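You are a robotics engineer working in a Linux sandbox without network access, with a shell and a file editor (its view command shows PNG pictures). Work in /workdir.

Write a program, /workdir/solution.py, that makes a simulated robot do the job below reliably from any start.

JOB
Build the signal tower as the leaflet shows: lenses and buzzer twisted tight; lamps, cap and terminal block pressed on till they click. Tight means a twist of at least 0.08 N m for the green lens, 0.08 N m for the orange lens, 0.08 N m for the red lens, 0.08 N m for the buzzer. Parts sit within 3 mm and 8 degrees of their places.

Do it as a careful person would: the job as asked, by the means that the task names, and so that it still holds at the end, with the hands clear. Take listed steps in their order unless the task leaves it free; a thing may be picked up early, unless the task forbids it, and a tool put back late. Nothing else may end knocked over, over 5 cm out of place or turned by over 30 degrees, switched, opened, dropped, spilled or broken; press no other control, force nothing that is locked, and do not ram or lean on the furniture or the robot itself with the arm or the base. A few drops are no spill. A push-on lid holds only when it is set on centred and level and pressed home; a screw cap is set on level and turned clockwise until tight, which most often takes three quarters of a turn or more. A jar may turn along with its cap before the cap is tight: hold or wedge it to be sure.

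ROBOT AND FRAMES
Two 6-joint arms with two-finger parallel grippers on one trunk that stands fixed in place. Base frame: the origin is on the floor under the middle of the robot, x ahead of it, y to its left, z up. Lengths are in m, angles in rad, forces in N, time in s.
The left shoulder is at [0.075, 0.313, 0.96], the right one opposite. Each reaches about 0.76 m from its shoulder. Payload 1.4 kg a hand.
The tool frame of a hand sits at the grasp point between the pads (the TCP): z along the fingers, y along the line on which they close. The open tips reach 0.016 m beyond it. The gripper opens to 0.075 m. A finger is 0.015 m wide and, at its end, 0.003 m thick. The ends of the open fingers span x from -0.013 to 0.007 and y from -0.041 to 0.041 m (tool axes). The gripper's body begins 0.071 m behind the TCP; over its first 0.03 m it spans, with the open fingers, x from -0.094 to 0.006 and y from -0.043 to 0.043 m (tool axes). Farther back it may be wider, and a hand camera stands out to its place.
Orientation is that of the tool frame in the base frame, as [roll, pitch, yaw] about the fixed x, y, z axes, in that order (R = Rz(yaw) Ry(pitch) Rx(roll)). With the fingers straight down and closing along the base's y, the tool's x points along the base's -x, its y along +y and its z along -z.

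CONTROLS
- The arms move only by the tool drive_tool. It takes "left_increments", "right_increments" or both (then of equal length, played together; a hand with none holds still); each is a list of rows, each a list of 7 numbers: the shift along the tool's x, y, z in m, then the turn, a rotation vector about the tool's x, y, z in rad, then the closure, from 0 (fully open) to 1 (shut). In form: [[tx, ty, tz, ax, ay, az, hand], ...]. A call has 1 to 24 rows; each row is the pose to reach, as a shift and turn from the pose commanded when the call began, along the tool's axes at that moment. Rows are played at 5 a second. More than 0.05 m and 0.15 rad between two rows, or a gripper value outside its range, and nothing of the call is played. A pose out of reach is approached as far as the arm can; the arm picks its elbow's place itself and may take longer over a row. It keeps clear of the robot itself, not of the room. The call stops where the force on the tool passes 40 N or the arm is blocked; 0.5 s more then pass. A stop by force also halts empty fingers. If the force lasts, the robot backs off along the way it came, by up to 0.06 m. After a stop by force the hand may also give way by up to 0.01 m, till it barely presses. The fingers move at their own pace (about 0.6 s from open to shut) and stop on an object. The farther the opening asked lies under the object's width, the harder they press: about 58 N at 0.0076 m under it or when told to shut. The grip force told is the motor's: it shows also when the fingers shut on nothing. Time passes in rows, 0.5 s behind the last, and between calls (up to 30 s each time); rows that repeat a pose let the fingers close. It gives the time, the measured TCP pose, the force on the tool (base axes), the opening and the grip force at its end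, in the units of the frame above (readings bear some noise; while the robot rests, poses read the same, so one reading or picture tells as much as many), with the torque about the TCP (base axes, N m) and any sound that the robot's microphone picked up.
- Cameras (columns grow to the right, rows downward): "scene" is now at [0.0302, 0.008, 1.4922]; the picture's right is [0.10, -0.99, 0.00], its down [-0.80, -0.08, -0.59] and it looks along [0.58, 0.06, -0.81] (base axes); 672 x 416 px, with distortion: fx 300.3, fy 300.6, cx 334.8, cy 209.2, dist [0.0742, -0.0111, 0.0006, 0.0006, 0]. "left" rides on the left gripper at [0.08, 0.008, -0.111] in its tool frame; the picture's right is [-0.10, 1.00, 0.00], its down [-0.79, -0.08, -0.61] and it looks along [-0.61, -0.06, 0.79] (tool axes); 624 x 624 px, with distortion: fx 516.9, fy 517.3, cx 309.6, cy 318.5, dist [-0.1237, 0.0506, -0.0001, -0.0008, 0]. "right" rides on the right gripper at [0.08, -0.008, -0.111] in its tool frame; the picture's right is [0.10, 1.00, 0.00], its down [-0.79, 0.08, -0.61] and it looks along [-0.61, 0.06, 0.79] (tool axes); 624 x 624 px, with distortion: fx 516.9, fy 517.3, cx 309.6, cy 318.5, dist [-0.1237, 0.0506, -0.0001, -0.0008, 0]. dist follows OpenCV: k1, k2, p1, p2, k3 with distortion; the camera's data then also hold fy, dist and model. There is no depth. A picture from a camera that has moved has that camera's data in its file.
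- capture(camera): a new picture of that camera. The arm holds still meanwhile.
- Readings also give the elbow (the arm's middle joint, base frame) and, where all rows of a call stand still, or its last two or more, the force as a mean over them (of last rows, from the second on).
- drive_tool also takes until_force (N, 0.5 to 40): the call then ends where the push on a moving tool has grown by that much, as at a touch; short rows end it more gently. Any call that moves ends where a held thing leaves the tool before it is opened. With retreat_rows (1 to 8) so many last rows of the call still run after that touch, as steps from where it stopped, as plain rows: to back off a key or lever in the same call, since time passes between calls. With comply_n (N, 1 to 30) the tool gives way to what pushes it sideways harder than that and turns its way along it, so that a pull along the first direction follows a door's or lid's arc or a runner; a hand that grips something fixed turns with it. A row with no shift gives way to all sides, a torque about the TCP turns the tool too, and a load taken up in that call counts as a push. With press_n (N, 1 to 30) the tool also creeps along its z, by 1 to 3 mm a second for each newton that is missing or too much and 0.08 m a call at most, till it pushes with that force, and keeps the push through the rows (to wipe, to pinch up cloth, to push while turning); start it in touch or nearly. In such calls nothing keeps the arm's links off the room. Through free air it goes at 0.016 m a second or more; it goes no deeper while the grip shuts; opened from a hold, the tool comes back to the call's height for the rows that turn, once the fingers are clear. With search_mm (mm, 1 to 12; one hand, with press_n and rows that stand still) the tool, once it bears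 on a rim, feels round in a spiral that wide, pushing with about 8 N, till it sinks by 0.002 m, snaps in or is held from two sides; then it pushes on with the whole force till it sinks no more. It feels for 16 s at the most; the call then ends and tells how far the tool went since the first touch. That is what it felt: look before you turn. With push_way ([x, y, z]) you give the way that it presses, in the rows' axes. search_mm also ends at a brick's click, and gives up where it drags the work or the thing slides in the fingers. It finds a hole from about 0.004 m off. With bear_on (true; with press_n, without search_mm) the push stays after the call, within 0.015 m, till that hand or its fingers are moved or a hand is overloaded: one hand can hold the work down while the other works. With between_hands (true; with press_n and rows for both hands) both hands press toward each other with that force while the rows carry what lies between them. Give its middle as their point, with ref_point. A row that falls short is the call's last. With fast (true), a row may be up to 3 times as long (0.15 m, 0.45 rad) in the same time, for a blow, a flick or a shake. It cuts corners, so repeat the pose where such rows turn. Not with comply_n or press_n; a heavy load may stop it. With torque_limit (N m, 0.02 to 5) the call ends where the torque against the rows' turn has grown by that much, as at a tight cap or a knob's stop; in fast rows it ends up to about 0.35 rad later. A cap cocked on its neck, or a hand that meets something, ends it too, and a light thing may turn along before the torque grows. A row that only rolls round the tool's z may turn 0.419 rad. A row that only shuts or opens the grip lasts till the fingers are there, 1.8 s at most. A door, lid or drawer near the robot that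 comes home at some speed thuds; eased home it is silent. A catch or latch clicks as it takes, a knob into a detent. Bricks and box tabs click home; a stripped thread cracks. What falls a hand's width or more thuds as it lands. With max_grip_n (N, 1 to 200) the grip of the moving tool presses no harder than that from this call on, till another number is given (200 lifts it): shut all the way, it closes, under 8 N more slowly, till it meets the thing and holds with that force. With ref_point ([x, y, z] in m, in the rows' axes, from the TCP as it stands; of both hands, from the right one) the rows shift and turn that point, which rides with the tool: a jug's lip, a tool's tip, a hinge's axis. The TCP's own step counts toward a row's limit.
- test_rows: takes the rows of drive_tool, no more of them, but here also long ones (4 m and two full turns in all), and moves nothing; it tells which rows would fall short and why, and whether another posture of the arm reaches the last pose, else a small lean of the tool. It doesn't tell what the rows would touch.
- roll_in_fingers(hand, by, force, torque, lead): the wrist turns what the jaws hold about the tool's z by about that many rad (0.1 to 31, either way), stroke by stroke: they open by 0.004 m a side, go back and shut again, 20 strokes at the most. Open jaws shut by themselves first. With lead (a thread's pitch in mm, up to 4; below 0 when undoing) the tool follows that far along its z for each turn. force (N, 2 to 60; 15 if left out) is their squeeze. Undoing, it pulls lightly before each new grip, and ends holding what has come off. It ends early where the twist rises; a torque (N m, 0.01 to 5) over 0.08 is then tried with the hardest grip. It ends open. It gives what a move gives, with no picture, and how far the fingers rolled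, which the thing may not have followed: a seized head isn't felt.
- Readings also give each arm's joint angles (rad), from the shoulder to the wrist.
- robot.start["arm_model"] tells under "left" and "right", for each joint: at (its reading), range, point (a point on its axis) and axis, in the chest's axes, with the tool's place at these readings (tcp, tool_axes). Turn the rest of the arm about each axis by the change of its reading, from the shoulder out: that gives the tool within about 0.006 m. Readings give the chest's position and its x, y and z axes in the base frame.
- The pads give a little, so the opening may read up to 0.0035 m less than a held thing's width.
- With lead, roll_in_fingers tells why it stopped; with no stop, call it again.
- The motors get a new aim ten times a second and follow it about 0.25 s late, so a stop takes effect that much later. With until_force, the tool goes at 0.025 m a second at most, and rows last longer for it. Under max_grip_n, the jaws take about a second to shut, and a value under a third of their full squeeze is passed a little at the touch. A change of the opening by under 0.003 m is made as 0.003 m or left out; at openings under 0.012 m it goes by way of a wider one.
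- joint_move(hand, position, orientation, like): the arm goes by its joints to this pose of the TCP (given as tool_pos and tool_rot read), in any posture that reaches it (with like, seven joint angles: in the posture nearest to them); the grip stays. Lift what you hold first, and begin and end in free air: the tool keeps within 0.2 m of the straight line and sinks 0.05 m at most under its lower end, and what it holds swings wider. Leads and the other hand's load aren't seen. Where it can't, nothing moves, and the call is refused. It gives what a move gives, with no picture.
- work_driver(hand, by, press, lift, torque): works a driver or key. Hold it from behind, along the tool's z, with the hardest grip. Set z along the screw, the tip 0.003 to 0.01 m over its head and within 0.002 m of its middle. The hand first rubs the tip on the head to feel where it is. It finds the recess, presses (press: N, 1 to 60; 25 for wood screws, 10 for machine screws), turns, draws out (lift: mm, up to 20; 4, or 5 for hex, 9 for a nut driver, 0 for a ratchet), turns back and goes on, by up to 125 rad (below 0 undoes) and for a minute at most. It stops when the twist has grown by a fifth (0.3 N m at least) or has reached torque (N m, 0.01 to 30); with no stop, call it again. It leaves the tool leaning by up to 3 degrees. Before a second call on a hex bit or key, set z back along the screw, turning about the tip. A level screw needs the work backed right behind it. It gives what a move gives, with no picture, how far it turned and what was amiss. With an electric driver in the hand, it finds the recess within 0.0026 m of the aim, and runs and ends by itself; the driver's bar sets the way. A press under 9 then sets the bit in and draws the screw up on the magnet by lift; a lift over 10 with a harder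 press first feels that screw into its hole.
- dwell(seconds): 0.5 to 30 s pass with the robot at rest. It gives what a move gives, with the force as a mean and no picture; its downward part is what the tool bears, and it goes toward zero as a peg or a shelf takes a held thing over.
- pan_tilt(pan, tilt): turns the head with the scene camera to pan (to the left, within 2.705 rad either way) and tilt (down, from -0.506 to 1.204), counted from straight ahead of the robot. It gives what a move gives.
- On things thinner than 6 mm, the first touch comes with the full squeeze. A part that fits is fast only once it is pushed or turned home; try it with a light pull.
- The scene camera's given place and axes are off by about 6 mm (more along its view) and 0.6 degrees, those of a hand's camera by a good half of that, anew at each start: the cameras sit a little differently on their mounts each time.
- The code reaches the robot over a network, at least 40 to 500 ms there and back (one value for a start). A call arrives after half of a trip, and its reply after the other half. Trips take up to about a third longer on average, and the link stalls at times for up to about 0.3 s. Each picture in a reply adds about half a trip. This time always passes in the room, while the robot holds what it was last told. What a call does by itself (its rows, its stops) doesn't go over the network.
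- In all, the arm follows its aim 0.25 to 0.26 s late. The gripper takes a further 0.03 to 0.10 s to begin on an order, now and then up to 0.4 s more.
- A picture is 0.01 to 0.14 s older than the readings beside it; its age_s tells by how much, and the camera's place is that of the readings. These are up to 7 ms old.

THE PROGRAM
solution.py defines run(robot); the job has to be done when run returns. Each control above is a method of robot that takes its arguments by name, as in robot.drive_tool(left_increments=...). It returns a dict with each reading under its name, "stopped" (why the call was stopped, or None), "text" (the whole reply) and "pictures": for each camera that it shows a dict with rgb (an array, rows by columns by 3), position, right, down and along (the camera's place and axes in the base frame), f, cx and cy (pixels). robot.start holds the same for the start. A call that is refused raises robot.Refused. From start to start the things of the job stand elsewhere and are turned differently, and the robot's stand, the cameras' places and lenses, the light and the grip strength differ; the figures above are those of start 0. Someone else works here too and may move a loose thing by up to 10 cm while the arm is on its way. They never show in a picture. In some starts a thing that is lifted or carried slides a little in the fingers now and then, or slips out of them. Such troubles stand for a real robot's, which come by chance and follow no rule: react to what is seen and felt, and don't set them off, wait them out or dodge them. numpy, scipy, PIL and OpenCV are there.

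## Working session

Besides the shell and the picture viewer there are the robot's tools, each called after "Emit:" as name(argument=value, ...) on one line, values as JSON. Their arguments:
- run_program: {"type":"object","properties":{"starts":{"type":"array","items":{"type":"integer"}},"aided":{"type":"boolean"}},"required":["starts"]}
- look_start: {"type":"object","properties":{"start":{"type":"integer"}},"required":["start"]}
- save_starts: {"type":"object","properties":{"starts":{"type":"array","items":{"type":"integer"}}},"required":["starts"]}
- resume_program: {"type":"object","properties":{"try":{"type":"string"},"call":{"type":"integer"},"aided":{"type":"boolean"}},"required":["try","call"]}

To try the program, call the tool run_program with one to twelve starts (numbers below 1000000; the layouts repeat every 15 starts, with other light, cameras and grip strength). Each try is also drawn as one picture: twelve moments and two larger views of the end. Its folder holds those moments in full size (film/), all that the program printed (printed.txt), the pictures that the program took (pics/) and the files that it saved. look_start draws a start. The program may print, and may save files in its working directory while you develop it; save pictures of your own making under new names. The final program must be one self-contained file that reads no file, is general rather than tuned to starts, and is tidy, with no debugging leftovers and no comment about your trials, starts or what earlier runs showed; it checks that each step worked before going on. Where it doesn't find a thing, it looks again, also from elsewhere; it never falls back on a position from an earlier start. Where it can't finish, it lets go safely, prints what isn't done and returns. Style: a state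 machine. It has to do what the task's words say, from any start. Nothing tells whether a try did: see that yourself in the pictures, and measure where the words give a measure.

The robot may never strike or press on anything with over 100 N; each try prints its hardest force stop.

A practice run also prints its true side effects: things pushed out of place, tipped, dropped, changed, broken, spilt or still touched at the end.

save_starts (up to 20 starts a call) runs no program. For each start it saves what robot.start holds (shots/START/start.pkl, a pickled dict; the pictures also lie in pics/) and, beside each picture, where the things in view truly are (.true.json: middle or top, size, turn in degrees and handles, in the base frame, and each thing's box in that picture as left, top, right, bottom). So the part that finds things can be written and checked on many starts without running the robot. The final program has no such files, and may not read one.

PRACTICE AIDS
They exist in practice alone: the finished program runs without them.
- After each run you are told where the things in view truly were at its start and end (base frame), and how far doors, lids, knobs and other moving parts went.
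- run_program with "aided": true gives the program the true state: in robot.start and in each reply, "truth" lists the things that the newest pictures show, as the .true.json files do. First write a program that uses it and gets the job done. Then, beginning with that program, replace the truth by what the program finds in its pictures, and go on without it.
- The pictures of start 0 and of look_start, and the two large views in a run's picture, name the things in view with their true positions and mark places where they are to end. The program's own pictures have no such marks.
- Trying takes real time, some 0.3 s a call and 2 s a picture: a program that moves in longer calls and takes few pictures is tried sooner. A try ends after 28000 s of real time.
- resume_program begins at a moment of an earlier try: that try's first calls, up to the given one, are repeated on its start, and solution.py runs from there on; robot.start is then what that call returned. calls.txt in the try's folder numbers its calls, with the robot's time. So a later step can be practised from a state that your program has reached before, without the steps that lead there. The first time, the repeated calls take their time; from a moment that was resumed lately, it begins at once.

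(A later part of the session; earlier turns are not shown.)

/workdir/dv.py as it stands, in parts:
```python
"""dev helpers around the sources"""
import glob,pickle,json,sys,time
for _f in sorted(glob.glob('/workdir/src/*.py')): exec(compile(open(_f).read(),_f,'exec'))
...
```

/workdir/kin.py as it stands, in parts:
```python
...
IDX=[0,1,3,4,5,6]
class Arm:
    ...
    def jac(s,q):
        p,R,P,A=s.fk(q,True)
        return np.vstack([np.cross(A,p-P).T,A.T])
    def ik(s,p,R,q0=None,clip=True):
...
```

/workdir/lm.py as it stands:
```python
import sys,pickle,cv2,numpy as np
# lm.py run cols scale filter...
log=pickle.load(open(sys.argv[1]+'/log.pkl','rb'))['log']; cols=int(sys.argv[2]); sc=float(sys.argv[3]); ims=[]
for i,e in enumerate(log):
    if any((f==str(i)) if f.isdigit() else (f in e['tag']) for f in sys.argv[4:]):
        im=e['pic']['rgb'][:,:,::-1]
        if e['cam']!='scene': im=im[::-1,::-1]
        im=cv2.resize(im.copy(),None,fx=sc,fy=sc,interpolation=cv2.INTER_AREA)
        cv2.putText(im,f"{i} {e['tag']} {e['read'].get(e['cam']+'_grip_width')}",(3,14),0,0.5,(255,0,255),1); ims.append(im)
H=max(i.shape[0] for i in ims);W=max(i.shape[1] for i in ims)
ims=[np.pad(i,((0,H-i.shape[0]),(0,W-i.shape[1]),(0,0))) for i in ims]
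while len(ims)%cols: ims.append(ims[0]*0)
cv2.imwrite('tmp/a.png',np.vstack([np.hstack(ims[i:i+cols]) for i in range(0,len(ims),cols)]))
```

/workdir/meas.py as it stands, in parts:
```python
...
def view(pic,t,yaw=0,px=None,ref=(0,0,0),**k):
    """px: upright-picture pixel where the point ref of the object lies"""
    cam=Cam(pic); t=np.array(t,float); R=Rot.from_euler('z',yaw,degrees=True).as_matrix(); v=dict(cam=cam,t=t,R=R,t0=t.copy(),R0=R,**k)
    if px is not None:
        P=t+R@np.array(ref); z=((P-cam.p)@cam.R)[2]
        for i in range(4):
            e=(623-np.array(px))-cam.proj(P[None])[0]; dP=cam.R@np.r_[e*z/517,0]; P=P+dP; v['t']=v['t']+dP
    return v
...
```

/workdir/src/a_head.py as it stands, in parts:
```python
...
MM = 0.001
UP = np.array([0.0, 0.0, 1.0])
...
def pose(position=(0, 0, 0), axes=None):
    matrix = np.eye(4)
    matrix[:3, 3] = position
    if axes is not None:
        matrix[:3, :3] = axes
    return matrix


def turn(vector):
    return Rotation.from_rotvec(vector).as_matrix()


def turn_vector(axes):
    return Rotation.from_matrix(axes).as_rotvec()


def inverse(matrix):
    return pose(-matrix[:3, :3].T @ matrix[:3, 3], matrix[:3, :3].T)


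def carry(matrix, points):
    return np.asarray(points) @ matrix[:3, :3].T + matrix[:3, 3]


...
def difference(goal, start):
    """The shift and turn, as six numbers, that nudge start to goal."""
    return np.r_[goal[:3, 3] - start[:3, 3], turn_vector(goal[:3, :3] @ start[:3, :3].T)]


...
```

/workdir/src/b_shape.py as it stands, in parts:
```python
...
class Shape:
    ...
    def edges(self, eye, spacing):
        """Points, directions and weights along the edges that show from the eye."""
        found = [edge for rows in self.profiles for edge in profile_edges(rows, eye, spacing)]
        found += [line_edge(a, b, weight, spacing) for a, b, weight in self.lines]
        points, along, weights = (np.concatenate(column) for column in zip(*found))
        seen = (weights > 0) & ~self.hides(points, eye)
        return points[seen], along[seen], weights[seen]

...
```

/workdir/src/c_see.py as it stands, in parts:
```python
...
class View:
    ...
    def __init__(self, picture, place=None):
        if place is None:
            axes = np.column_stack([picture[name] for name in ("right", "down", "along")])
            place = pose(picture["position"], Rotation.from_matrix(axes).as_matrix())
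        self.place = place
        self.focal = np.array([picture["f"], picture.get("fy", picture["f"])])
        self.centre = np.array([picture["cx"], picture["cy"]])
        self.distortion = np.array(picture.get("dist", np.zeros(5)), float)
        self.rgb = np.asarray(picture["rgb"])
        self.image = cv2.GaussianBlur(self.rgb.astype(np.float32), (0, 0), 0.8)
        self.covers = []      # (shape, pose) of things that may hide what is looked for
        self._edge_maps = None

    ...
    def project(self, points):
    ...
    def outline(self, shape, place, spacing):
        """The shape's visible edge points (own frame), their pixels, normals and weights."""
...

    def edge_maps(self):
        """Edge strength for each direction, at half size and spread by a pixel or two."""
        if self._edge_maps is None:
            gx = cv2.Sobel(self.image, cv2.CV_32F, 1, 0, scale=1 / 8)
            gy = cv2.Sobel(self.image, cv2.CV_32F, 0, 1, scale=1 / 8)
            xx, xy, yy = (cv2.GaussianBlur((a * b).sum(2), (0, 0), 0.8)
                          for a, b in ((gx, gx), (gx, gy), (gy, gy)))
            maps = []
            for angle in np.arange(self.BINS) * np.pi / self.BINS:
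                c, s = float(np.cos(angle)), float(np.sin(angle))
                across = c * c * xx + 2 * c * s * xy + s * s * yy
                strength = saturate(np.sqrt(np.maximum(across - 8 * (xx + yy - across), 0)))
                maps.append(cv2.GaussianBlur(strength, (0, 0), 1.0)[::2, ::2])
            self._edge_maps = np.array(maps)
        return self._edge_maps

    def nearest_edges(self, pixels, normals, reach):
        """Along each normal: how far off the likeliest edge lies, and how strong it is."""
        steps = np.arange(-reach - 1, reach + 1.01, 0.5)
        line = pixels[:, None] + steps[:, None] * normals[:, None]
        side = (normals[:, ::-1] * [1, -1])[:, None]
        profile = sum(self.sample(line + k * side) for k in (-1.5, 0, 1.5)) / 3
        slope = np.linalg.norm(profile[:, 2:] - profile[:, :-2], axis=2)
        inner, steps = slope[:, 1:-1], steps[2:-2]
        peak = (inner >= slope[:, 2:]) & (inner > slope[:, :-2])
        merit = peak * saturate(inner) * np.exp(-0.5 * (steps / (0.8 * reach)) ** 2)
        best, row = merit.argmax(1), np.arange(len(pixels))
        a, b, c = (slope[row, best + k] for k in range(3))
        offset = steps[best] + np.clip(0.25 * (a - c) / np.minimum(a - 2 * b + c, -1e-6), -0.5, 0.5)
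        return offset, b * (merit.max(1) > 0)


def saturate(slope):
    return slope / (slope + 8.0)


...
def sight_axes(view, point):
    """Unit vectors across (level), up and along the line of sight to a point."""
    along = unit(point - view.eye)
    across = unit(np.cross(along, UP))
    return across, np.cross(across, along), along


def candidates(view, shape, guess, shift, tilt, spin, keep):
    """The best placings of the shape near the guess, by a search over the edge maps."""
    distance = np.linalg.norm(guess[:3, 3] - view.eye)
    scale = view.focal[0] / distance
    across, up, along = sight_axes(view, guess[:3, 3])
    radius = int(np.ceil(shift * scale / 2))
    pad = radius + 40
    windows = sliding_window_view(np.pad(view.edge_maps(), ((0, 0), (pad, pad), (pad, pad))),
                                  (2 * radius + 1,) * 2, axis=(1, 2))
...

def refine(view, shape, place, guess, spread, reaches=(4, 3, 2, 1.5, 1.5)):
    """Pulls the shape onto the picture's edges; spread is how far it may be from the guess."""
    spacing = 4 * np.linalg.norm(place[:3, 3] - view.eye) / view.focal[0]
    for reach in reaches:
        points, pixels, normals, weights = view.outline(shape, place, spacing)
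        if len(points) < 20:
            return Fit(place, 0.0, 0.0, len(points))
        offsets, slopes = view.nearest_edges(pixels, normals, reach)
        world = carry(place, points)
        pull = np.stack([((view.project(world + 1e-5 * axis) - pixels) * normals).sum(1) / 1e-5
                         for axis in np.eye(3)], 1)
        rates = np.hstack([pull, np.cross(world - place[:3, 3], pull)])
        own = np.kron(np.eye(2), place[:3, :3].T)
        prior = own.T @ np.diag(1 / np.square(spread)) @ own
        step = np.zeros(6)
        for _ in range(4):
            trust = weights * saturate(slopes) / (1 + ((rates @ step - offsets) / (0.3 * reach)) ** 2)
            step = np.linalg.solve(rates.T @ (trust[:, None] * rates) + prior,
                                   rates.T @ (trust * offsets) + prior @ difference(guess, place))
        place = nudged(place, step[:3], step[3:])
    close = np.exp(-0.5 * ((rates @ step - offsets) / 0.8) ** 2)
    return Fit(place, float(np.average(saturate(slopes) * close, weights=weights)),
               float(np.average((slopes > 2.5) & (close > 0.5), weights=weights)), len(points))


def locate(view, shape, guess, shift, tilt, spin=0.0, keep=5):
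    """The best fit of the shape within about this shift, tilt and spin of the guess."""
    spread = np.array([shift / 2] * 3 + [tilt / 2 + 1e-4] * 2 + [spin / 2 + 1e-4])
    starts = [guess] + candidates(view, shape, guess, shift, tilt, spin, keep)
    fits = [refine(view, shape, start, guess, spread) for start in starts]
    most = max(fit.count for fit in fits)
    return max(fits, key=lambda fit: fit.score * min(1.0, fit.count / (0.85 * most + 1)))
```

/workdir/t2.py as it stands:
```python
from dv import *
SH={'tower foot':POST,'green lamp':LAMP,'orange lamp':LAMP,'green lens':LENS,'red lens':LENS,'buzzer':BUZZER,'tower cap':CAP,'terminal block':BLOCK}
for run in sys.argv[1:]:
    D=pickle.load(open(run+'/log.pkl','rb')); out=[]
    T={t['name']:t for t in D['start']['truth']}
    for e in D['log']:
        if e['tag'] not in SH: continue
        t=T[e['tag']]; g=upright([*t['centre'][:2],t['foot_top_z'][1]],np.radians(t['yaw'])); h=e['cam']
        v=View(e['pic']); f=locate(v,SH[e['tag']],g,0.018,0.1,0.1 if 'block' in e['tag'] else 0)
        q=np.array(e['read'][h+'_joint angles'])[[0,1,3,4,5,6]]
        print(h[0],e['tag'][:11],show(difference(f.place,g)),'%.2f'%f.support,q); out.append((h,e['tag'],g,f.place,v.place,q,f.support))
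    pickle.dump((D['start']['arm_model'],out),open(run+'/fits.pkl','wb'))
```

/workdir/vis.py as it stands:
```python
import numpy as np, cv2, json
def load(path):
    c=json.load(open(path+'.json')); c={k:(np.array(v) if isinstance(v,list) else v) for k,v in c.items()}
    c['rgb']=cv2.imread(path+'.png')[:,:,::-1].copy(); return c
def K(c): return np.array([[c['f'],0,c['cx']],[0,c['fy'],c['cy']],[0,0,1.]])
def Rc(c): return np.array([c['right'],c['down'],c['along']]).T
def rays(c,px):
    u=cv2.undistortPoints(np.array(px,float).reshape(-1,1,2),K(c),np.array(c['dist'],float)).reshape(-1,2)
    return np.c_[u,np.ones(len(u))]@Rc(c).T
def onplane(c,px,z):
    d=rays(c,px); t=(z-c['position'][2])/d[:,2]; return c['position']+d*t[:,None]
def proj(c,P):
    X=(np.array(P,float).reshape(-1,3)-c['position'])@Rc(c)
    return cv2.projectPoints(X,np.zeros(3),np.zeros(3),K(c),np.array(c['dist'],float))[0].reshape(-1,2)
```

```bash
cd /workdir && python3 -c "
import pickle
log=pickle.load(open('runs/005_start0/log.pkl','rb'))['log']
print([(i,e['cam'][0],e['tag']) for i,e in enumerate(log)])
" && python3 lm.py runs/005_start0 4 0.62 held && cat > t3.py <<'E'
import pickle,numpy as np
from kin import *
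np.set_printoptions(precision=1,suppress=True,linewidth=200)
for st in(2,5,13):
    P=pickle.load(open(f'runs/006_start{st}/press.pkl','rb')); s=pickle.load(open(f'shots/{st}/start.pkl','rb')); A=Arm(s,'left')
    print(st)
    for (p,R),r in P:
        q=np.array(r['left_joint angles'])[IDX]; qc,e=A.ik(p,R,q); pm=np.array(r['left_tool_pos']); Rm=Rot.from_euler('xyz',r['left_tool_rot']).as_matrix()
        qm,_=A.ik(pm,Rm,q)
        F=np.array(r['left_mean force']);T=np.array(r['left_ft_torque']); tau=A.jac(q).T@np.r_[F,T]
        print(p[2],'err',(pm-p)*1e3,'dq',(qm-qc)*1e3,'F',F,'tau',np.array2string(tau,precision=2),'q-qm',(q-qm)*1e3)
E
python3 t3.py
```

```text
[(0, 's', ''), (1, 'l', 'red lamp above'), (2, 'l', 'red lamp open'), (3, 'l', 'red lamp shut'), (4, 'l', 'red lamp held'), (5, 'r', 'red lamp under'), (6, 'l', 'red lamp held2'), (7, 'l', 'orange lens above'), (8, 'l', 'orange lens open'), (9, 'l', 'orange lens shut'), (10, 'l', 'orange lens held'), (11, 'r', 'orange lens under'), (12, 'l', 'orange lens held2'), (13, 'r', 'terminal block above'), (14, 'r', 'terminal block open'), (15, 'r', 'terminal block shut'), (16, 'r', 'terminal block held'), (17, 'l', 'terminal block under'), (18, 'r', 'terminal block held2'), (19, 'r', 'joint ring above'), (20, 'r', 'joint ring open'), (21, 'r', 'joint ring shut'), (22, 'r', 'joint ring held'), (23, 'r', 'buzzer above'), (24, 'r', 'buzzer open'), (25, 'r', 'buzzer shut'), (26, 'r', 'buzzer held'), (27, 'l', 'buzzer under'), (28, 'r', 'buzzer held2'), (29, 'r', 'tower cap above'), (30, 'r', 'tower cap open'), (31, 'r', 'tower cap shut'), (32, 'r', 'tower cap held'), (33, 'l', 'tower cap under'), (34, 'r', 'tower cap held2')]
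2
0.805 err [ 2.6 -1.7  8.2] dq [  0.7 -13.8  -5.6   4.5   2.    3.1] F [-1.1  0.3  2.6] tau [ 0.16 -1.06 -0.4   0.02 -0.06  0.01] q-qm [ 1.  -0.4 -0.3  1.1  0.4  0.2]
0.795 err [ 3.8 -3.  17.6] dq [  1.7 -33.5  -8.5  16.    1.8   3. ] F [-2.6  1.5  7. ] tau [ 0.   -2.88 -1.08 -0.    0.01  0.  ] q-qm [ 1.1  0.1 -1.2  0.6  0.6  0.2]
0.785 err [13.2 -7.9 27.2] dq [  1.5 -41.1 -13.4 -18.5   4.    2.8] F [-2.   1.1  7.7] tau [ 0.02 -3.5  -1.72 -0.39  0.02  0.01] q-qm [ 0.2 -0.5  0.5 -0.5  1.4  0.5]
0.775 err [ 19.6 -11.4  30.8] dq [  1.4 -38.4 -17.9 -45.6   4.7   3.3] F [-0.6  0.3  5.2] tau [ 0.02 -2.53 -1.48 -0.5   0.01  0.  ] q-qm [ 0.4 -0.2  0.3  1.4  0.8 -0.1]
0.765 err [ 24.5 -13.6  34.6] dq [  0.  -39.  -21.9 -62.1   3.1   1.6] F [-1.5  0.7  5.9] tau [ 0.05 -2.74 -1.35 -0.38 -0.    0.03] q-qm [ 1.8 -0.5  0.1 -1.1  2.4  0.6]
0.755 err [ 28.4 -15.8  39.9] dq [  0.1 -45.6 -21.6 -76.8   3.9   2.3] F [-0.2 -0.2  6.3] tau [ 0.06 -3.18 -2.   -0.75  0.03  0.04] q-qm [ 1.6  0.4 -0.9  0.9 -0.5 -0.1]
0.765 err [ 28.2 -16.   30.6] dq [  0.9 -22.2 -21.4 -98.4   4.7   2.2] F [ 2.7 -1.8  1.8] tau [ 0.06 -1.49 -1.76 -0.91  0.05 -0.02] q-qm [ 0.9 -0.3  1.5 -1.8 -1.3  0.1]
0.785 err [ 22.5 -12.8  17.7] dq [  0.7  -2.4 -14.4 -96.2   3.5   2.1] F [ 3.9 -1.9 -1.8] tau [-0.14  0.16 -1.01 -0.75  0.04 -0.02] q-qm [ 1.1  0.8 -0.5  0.2 -0.1  0.2]
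0.805 err [12.  -6.8  8.5] dq [  1.3  -0.9  -4.1 -56.9   5.2   1.9] F [ 1.1 -0.6 -0.3] tau [-0.09 -0.13 -0.44 -0.34  0.05  0.06] q-qm [ 0.5  0.7  0.2  1.5 -1.8  0.4]
0.83 err [-1.1  1.  -5.1] dq [ 0.6  8.8  3.8 -4.6  4.1  0.7] F [ 0.9 -0.7 -1.7] tau [ 0.06  0.66  0.15 -0.08 -0.01  0.01] q-qm [ 1.1 -0.2 -0.1  0.7 -0.6  1.6]
5
0.805 err [-0.2 -0.3  2.5] dq [-0.1 -8.4  4.1 -0.6 -2.7 -1.4] F [ 0.6 -0.2  1.3] tau [ 0.09 -0.63 -0.59 -0.24 -0.05 -0.04] q-qm [ 0.7 -0.6  0.2  0.6 -1.  -0.3]
0.795 err [ 1.1 -0.5  5.9] dq [ -0.4 -14.   -3.9  11.8  -2.8  -1.6] F [-1.8  0.1  4. ] tau [ 0.11 -1.36 -0.42  0.03 -0.04  0.03] q-qm [ 0.9  0.2  1.2 -2.2 -0.8 -0.1]
0.785 err [ 1.3 -0.8 15.4] dq [  0.3 -40.   -7.4  37.4  -2.4  -1.1] F [-5.6  1.4 10.8] tau [-0.06 -3.8  -1.02  0.04  0.01  0.05] q-qm [ 0.3 -0.5  0.4 -1.6  0.8 -0.6]
0.775 err [ 1.4 -0.7 24.9] dq [ -0.  -67.2  -9.7  63.9  -2.6  -1.3] F [-10.3   2.6  17.6] tau [-0.04 -5.87 -1.08  0.4  -0.01 -0.05] q-qm [ 0.6  1.   0.8 -0.5  1.  -0.3]
0.765 err [ 1.3 -0.6 34.2] dq [ -0.2 -96.3  -5.8  83.1  -2.8  -1.5] F [-15.8   3.8  24.3] tau [-0.09 -7.89 -0.91  0.8   0.02  0.03] q-qm [ 0.8  1.4 -0.3 -0.8  1.1 -0.2]
0.755 err [ 1.1  0.1 42.2] dq [  -1.5 -120.9   -7.5  111.4   -2.3   -0.9] F [-20.2   4.9  30.2] tau [-0.07 -9.7  -0.86  1.12  0.02  0.01] q-qm [ 2.1  0.5 -0.4 -1.8  0.7 -0.7]
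0.765 err [ 1.5 -0.6 34.2] dq [ -0.3 -96.7  -3.3  78.   -2.8  -1.6] F [-16.4   3.7  22.9] tau [ 0.07 -7.34 -0.45  0.91 -0.05  0.02] q-qm [ 0.9 -0.2 -1.8  1.4  1.2 -0.1]
0.785 err [ 1.3 -0.6 14.9] dq [ -0.2 -41.4   2.6  20.8  -2.8  -1.5] F [-7.7  1.9  9.7] tau [-0.06 -3.06  0.04  0.49  0.01  0.01] q-qm [ 0.8 -0.1  1.4 -1.1 -0.9 -0.2]
0.805 err [-2.7  0.7 -5. ] dq [-1.1  7.8  7.8 -6.7 -3.3 -2.2] F [ 0.2 -0.2 -1.8] tau [ 0.09  0.68  0.39  0.1  -0.03  0.01] q-qm [ 1.7 -0.8  1.5 -0.3 -0.4  0.6]
0.83 err [-0.9  0.1 -3.5] dq [-1.1  6.8  4.2 -7.  -4.3 -2.2] F [ 0.7 -0.3 -1.8] tau [ 0.04  0.64  0.25  0.   -0.03  0.02] q-qm [ 1.7  0.8  0.9 -1.4  0.6  0.5]
13
0.805 err [ 1.4 -0.8  4.3] dq [-0.2 -4.7 -6.6  5.3 -0.9  0.8] F [ 0.1 -0.1  1.2] tau [-0.02 -0.66 -0.44 -0.16 -0.    0.05] q-qm [ 0.3  1.2  0.4 -0.4  1.   0.9]
0.795 err [ 3.6 -1.8 10.5] dq [ -0.5 -13.3 -11.3   7.7  -1.1   0.6] F [ 0.1 -0.2  2.4] tau [ 0.1  -1.3  -0.81 -0.23 -0.07  0.04] q-qm [ 0.6 -0.2 -2.1  2.4  1.1  1.2]
0.785 err [ 6.8 -4.5 20. ] dq [  1.2 -28.2 -13.3   3.5   0.    1.9] F [-0.8  0.4  4.6] tau [ 0.07 -2.4  -1.28 -0.3  -0.01 -0.05] q-qm [-1.1 -0.4 -1.5  1.1 -0.  -0.2]
0.775 err [11.7 -6.4 29.1] dq [  0.3 -41.4 -13.6  -9.    0.8   2.7] F [-1.9  1.   6.7] tau [ 0.01 -3.42 -1.65 -0.3  -0.02  0.03] q-qm [-0.2 -0.2 -0.8 -0.8 -0.8 -1. ]
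0.765 err [13.2 -7.2 38.7] dq [  0.  -56.9 -22.7  10.5  -0.7   1. ] F [-6.4  3.3 10.4] tau [ 0.07 -4.87 -1.52  0.18 -0.01 -0.02] q-qm [ 0.   0.4  1.3 -2.5  0.7  0.8]
0.755 err [13.3 -7.1 48.2] dq [  0.1 -76.7 -25.6  33.3   0.6   2.5] F [-8.   4.3 13.6] tau [-0.08 -6.31 -1.98  0.26  0.03  0.02] q-qm [ 0.  -0.7  1.2 -3.3 -0.6 -0.8]
0.765 err [13.5 -6.8 38.8] dq [ -0.4 -58.  -19.8   6.8   0.6   1.4] F [-3.4  1.6  9.4] tau [ 0.11 -4.7  -2.11 -0.31 -0.02  0.01] q-qm [ 0.5 -0.5  0.5 -0.8  1.4  0.4]
0.785 err [13.4 -6.4 19.7] dq [ -0.8 -21.8  -7.  -42.3   1.2   1.8] F [-1.3  0.6  1. ] tau [ 0.04 -0.34  0.09  0.18  0.04 -0.02] q-qm [-1.1  0.2 -2.8  1.8  0.8 -0.1]
0.805 err [ 5.2 -2.2  1.2] dq [ -1.    4.3  -1.7 -26.6  -0.4   0.3] F [ 3.3 -1.6 -1.1] tau [-0.11 -0.07 -0.86 -0.77  0.03  0.02] q-qm [ 1.   1.3 -1.4  0.4  2.4  1.5]
0.83 err [-0.7  1.5 -5.1] dq [-1.7  6.2  7.  -7.2  0.6  1.3] F [-0.6 -0.2 -1.4] tau [ 0.22  0.78  0.56  0.19 -0.05  0.05] q-qm [-0.3  0.4 -0.4  0.2 -0.6 -1.5]
```

View /workdir/tmp/a.png

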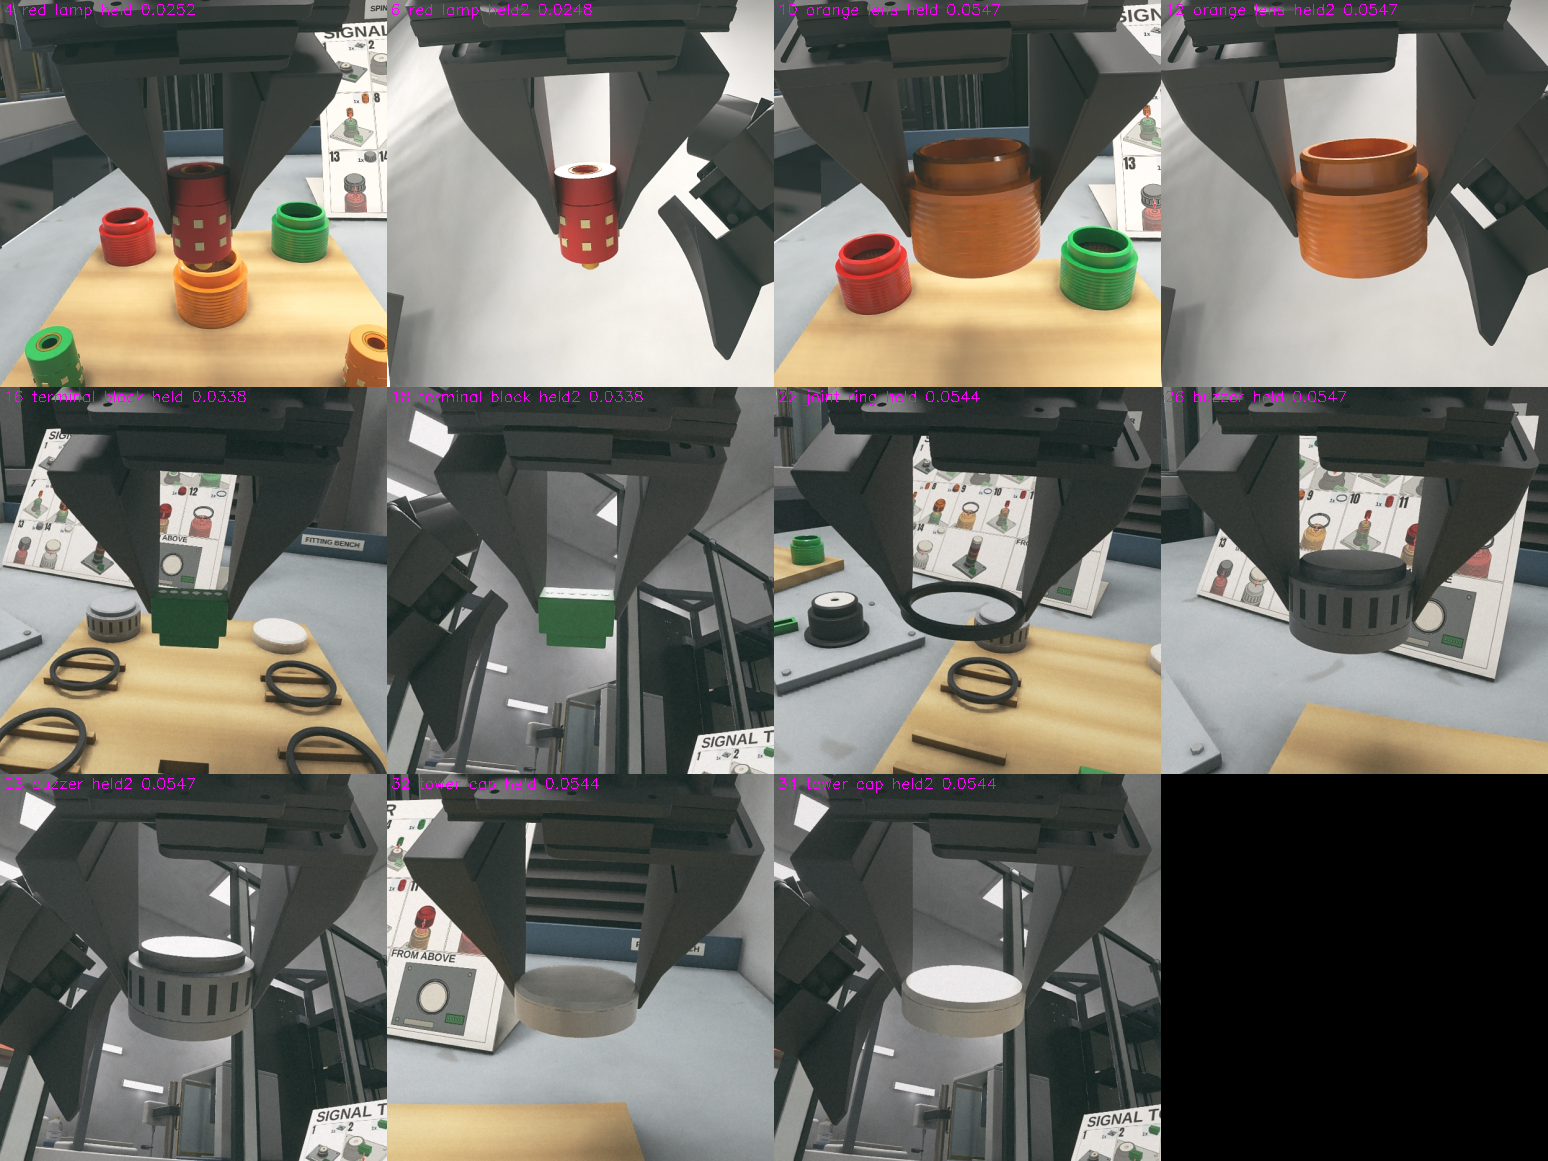

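```bash
cd /workdir && sed -i 's/g,0.018,0.1,/g,0.03,0.17,/' t2.py && time python3 t2.py runs/006_start13 | cut -c1-150 & cd /workdir; sleep 1; time python3 t2.py runs/006_start5 runs/006_start2 > tmp/o5.txt; wait; cat tmp/o5.txt | cut -c1-150
```

```text
Still running in the background as job /tmp/bash_jobs.1000/4a8dca7839ec (pid 1662).
```

```bash
cat /tmp/bash_jobs.1000/4a8dca7839ec/stdout; kill -- -$(cat /tmp/bash_jobs.1000/4a8dca7839ec/pid); cd /workdir; cat tmp/o5.txt | cut -c1-150; nproc; uptime
```

```text
2
 10:50:37 up 45 min,  0 users,  load average: 3.99, 3.63, 2.27
```

```bash
cd /workdir && python3 - <<'E'
s=open('src/c_see.py').read()
a=s.index('    def edge_maps(self):'); b=s.index('    def nearest_edges')
s=s[:a]+'''    def edge_maps(self, cell):
        """Edge strength for each direction, on a grid of cells this many pixels wide."""
        if cell not in self._edge_maps:
            image = self.image
            for _ in range(int(np.log2(cell)) - 1):
                image = cv2.pyrDown(image)
            gx = cv2.Sobel(image, cv2.CV_32F, 1, 0, scale=1 / 8)
            gy = cv2.Sobel(image, cv2.CV_32F, 0, 1, scale=1 / 8)
            xx, xy, yy = (cv2.GaussianBlur(np.einsum("ijk,ijk->ij", a, b), (0, 0), 0.8)
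                          for a, b in ((gx, gx), (gx, gy), (gy, gy)))
            maps = []
            for angle in np.arange(self.BINS) * np.pi / self.BINS:
                c, s = float(np.cos(angle)), float(np.sin(angle))
                across = c * c * xx + 2 * c * s * xy + s * s * yy
                strength = saturate(np.sqrt(np.maximum(across - 8 * (xx + yy - across), 0)))
                maps.append(cv2.pyrDown(strength))
            self._edge_maps[cell] = np.array(maps)
        return self._edge_maps[cell]

'''+s[b:]
s=s.replace("self._edge_maps = None","self._edge_maps = {}")
a=s.index('def candidates('); b=s.index('def refine(')
s=s[:a]+'''def sweep(view, shape, place, cell, steps, counts):
    """Scores a grid of placings round this one; gives the best shift for each of the others.

    The grid's axes are: across the picture, along the line of sight, two tilts and the spin.
    """
    origin = place[:3, 3]
    across, up, along = sight_axes(view, origin)
    metres = np.linalg.norm(origin - view.eye) / view.focal[0]
    points, _, normals, weights = view.outline(shape, place, (6 + 1.5 * cell) * metres)
    if len(points) < 10:
        return []
    bins = np.round(np.arctan2(normals[:, 1], normals[:, 0]) / np.pi * view.BINS).astype(int) % view.BINS
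    grid = np.array(list(itertools.product(*(range(-n, n + 1) for n in counts[1:])))) * steps[1:]
    origins = origin + grid[:, :1] * along
    axes = turn(grid[:, 1:] @ np.array([across, np.cross(UP, across), place[:3, 2]])) @ place[:3, :3]
    pixels = view.project(points @ axes.transpose(0, 2, 1) + origins[:, None])
    radius = counts[0]
    width = 2 * radius + 1
    maps = np.pad(view.edge_maps(cell), ((0, 0), (width, width), (width, width)))
    windows = sliding_window_view(maps, (width, width), axis=(1, 2))
    cells = np.clip(np.round(pixels / cell).astype(int) + width - radius, 0, np.array(windows.shape[2:0:-1]) - 1)
    shares = (weights / weights.sum()).astype(np.float32)
    scores = np.array([shares @ windows[bins, c[:, 1], c[:, 0]].reshape(len(c), -1) for c in cells])
    offsets = cell * (np.array(np.divmod(scores.argmax(1), width))[::-1].T - radius)
    slopes = (view.project(origin + MM * np.array([across, up])) - view.project(origin)) / MM
    origins = origins + offsets @ np.linalg.inv(slopes) @ np.array([across, up])
    return [(score, pose(*placing)) for score, *placing in zip(scores.max(1), origins, axes)]


def candidates(view, shape, guess, shift, tilt, spin, keep):
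    """The best placings of the shape near the guess, by a search from coarse to fine."""
    distance = np.linalg.norm(guess[:3, 3] - view.eye)
    pixels = view.project(carry(guess, shape.edges(carry(inverse(guess), view.eye), 5 * MM)[0]))
    size = np.linalg.norm(pixels - pixels.mean(0), axis=1).max()
    per_pixel = np.array([distance / view.focal[0], 1.5 * distance / size, 2 / size, 2 / size, 1.5 / size])
    extents = np.array([shift, shift, tilt, tilt, spin])
    cell = 2
    while cell < size / 20 and shift > 6 * cell * per_pixel[0]:
        cell *= 2
    counts = np.ceil(extents / (cell * per_pixel) - 0.3).astype(int)
    beam = [guess]
    while cell >= 2:
        found = [item for place in beam for item in sweep(view, shape, place, cell, cell * per_pixel, counts)]
        apart = 1.6 * cell * np.repeat(per_pixel[1:3], 3) * [0.5, 0.5, 0.5, 1, 1, 1]
        beam = []
        for _, place in sorted(found, key=lambda item: -item[0])[:10 * keep * cell]:
            if len(beam) < keep * cell // 2 and all(
                    np.linalg.norm(difference(place, other) / apart) > 1 for other in beam):
                beam.append(place)
        counts = np.minimum(counts, 1) * [3, 1, 1, 1, 1]
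        cell //= 2
    return beam


'''+s[b:]
s=s.replace("spin=0.0, keep=5)","spin=0.0, keep=4)")
open('src/c_see.py','w').write(s)
h=open('src/a_head.py').read()
h=h.replace('''    return Rotation.from_matrix(axes).as_rotvec()''','''    return cv2.Rodrigues(np.ascontiguousarray(axes))[0].ravel()''')
open('src/a_head.py','w').write(h)
E
sed -i 's/^import glob,pickle/import os\nos.environ["OPENBLAS_NUM_THREADS"]="1"\nimport glob,pickle/' dv.py
sed -i "s/v=View(e\['pic'\]); f=/t0=time.time(); v=View(e['pic']); f=/; s/'%.2f'%f.support,q)/'%.2f'%f.support,q,'%.1fs'%(time.time()-t0),flush=True)/" t2.py
timeout 300 python3 t2.py runs/006_start13 | cut -c1-150
```

```text
l tower foot [-5.7  5.7 -2.2] mm [-0.5  1.2 -0. ] deg 0.94 [0.49 0.88 1.23 0.38 1.57 0.  ] 0.8s
l tower foot [-7.2  2.4 -1.7] mm [-0.3  0.9 -0. ] deg 0.93 [0.53 0.91 1.17 0.45 1.8  0.32] 0.7s
l tower foot [-7.   0.3 -1. ] mm [-0.2  0.7 -0. ] deg 0.91 [0.57 1.01 0.95 0.68 2.01 0.67] 0.6s
l tower foot [-5.7  4.1 -1.5] mm [-0.3  0.7 -0. ] deg 0.91 [0.53 0.92 1.16 0.45 1.81 0.32] 0.7s
l tower foot [-5.1  6.2 -1.6] mm [-0.3  1.3  0. ] deg 0.90 [0.49 0.9  1.22 0.39 1.58 0.  ] 0.5s
l tower foot [-4.1  8.6 -2.3] mm [-0.6  1.5 -0. ] deg 0.91 [ 0.45  0.91  1.16  0.45  1.34 -0.31] 0.5s
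l tower foot [-1.9  9.8 -1.6] mm [-0.4  1.8  0. ] deg 0.94 [ 0.41  1.    0.97  0.67  1.13 -0.66] 0.4s
l tower foot [-5.8  5.  -1.3] mm [-0.4  1.1  0. ] deg 0.93 [ 0.48  0.9   1.21  0.39  1.57 -0.01] 0.5s
l tower foot [-5.3  4.2 -4.6] mm [-0.7  1.4  0. ] deg 0.95 [ 0.48  0.74  1.58 -0.07  1.57  0.  ] 0.5s
l tower foot [-6.5  5.3 -2. ] mm [-0.7  1.4 -0. ] deg 0.96 [ 0.49  0.86  1.18  0.46  1.57 -0.  ] 0.4s
l tower foot [-5.1  5.7 -2.3] mm [-0.4  1.2 -0. ] deg 0.90 [ 0.49  0.91  1.24  0.34  1.57 -0.  ] 0.4s
l green lamp [-5.8 -0.4 -4.7] mm [-0.8  2.8 -0. ] deg 0.77 [-0.19  0.22  2.37 -0.1   1.57  0.  ] 0.4s
l orange lamp [-5.9  2.3 -4.4] mm [-0.   2.5  0. ] deg 0.73 [ 0.25  0.34  2.2  -0.06  1.57  0.  ] 0.3s
l green lens [-5.7  1.6 -4.1] mm [-0.3  1.3 -0. ] deg 0.90 [ 0.12  0.83  1.35  0.31  1.57 -0.  ] 0.4s
l red lens [-6.2  0.2 -4.1] mm [-0.5  1.4  0. ] deg 0.93 [-0.2   0.73  1.53  0.23  1.57  0.  ] 0.4s
r tower foot [ 6.3 22.9 22.3] mm [ 2.7 -7.  -0. ] deg 0.81 [ 0.58  0.9   1.26  0.17  1.57 -0.  ] 0.5s
r tower foot [ 7.2 23.8 20.4] mm [ 2.6 -7.2 -0. ] deg 0.86 [ 0.52  0.93  1.19  0.25  1.29 -0.29] 0.5s
r tower foot [ 8.2 25.1 17.2] mm [ 2.4 -7.5 -0. ] deg 0.81 [ 0.47  1.06  0.95  0.52  1.03 -0.62] 0.5s
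r tower foot [ 5.8 26.  20.2] mm [ 2.6 -7.3 -0. ] deg 0.84 [ 0.51  0.96  1.17  0.27  1.28 -0.3 ] 0.5s
r tower foot [ 4.6 24.4 22.5] mm [ 2.5 -7.1 -0. ] deg 0.77 [0.57 0.92 1.26 0.18 1.57 0.  ] 0.4s
r tower foot [ 3.8 22.9 21.8] mm [ 2.9 -6.5  0. ] deg 0.79 [0.63 0.94 1.18 0.26 1.86 0.29] 0.6s
r tower foot [ 2.6 22.5 19.9] mm [ 3.  -6.2  0. ] deg 0.84 [0.68 1.06 0.93 0.53 2.11 0.63] 0.7s
r tower foot [ 5.8 21.9 22.8] mm [ 2.7 -7.  -0. ] deg 0.79 [0.57 0.92 1.26 0.17 1.57 0.  ] 0.8s
r tower foot [ 2.3 20.8 29.6] mm [ 2.8 -7.   0. ] deg 0.85 [ 0.58  0.81  1.58 -0.28  1.58 -0.  ] 0.6s
r tower foot [ 8.4 23.7 22.8] mm [ 2.9 -7.1  0. ] deg 0.89 [0.58 0.87 1.23 0.24 1.57 0.  ] 0.5s
r tower foot [ 4.3 22.9 21.9] mm [ 2.7 -7.  -0. ] deg 0.79 [0.58 0.92 1.27 0.13 1.57 0.  ] 0.6s
r buzzer [10.7  4.2 16.5] mm [-1.2 -7.  -0. ] deg 0.88 [ 0.16  0.84  1.37  0.27  1.57 -0.  ] 0.4s
r tower cap [-49.   25.5  -2.6] mm [ 0.7  5.2 -0. ] deg 0.54 [-0.14  0.65  1.81  0.02  1.57 -0.  ] 0.3s
r terminal bl [10.9  6.9 13.8] mm [-1.  -7.1 -0.5] deg 0.94 [ 0.2   0.3   2.35 -0.17  1.57 -0.  ] 0.3s
```

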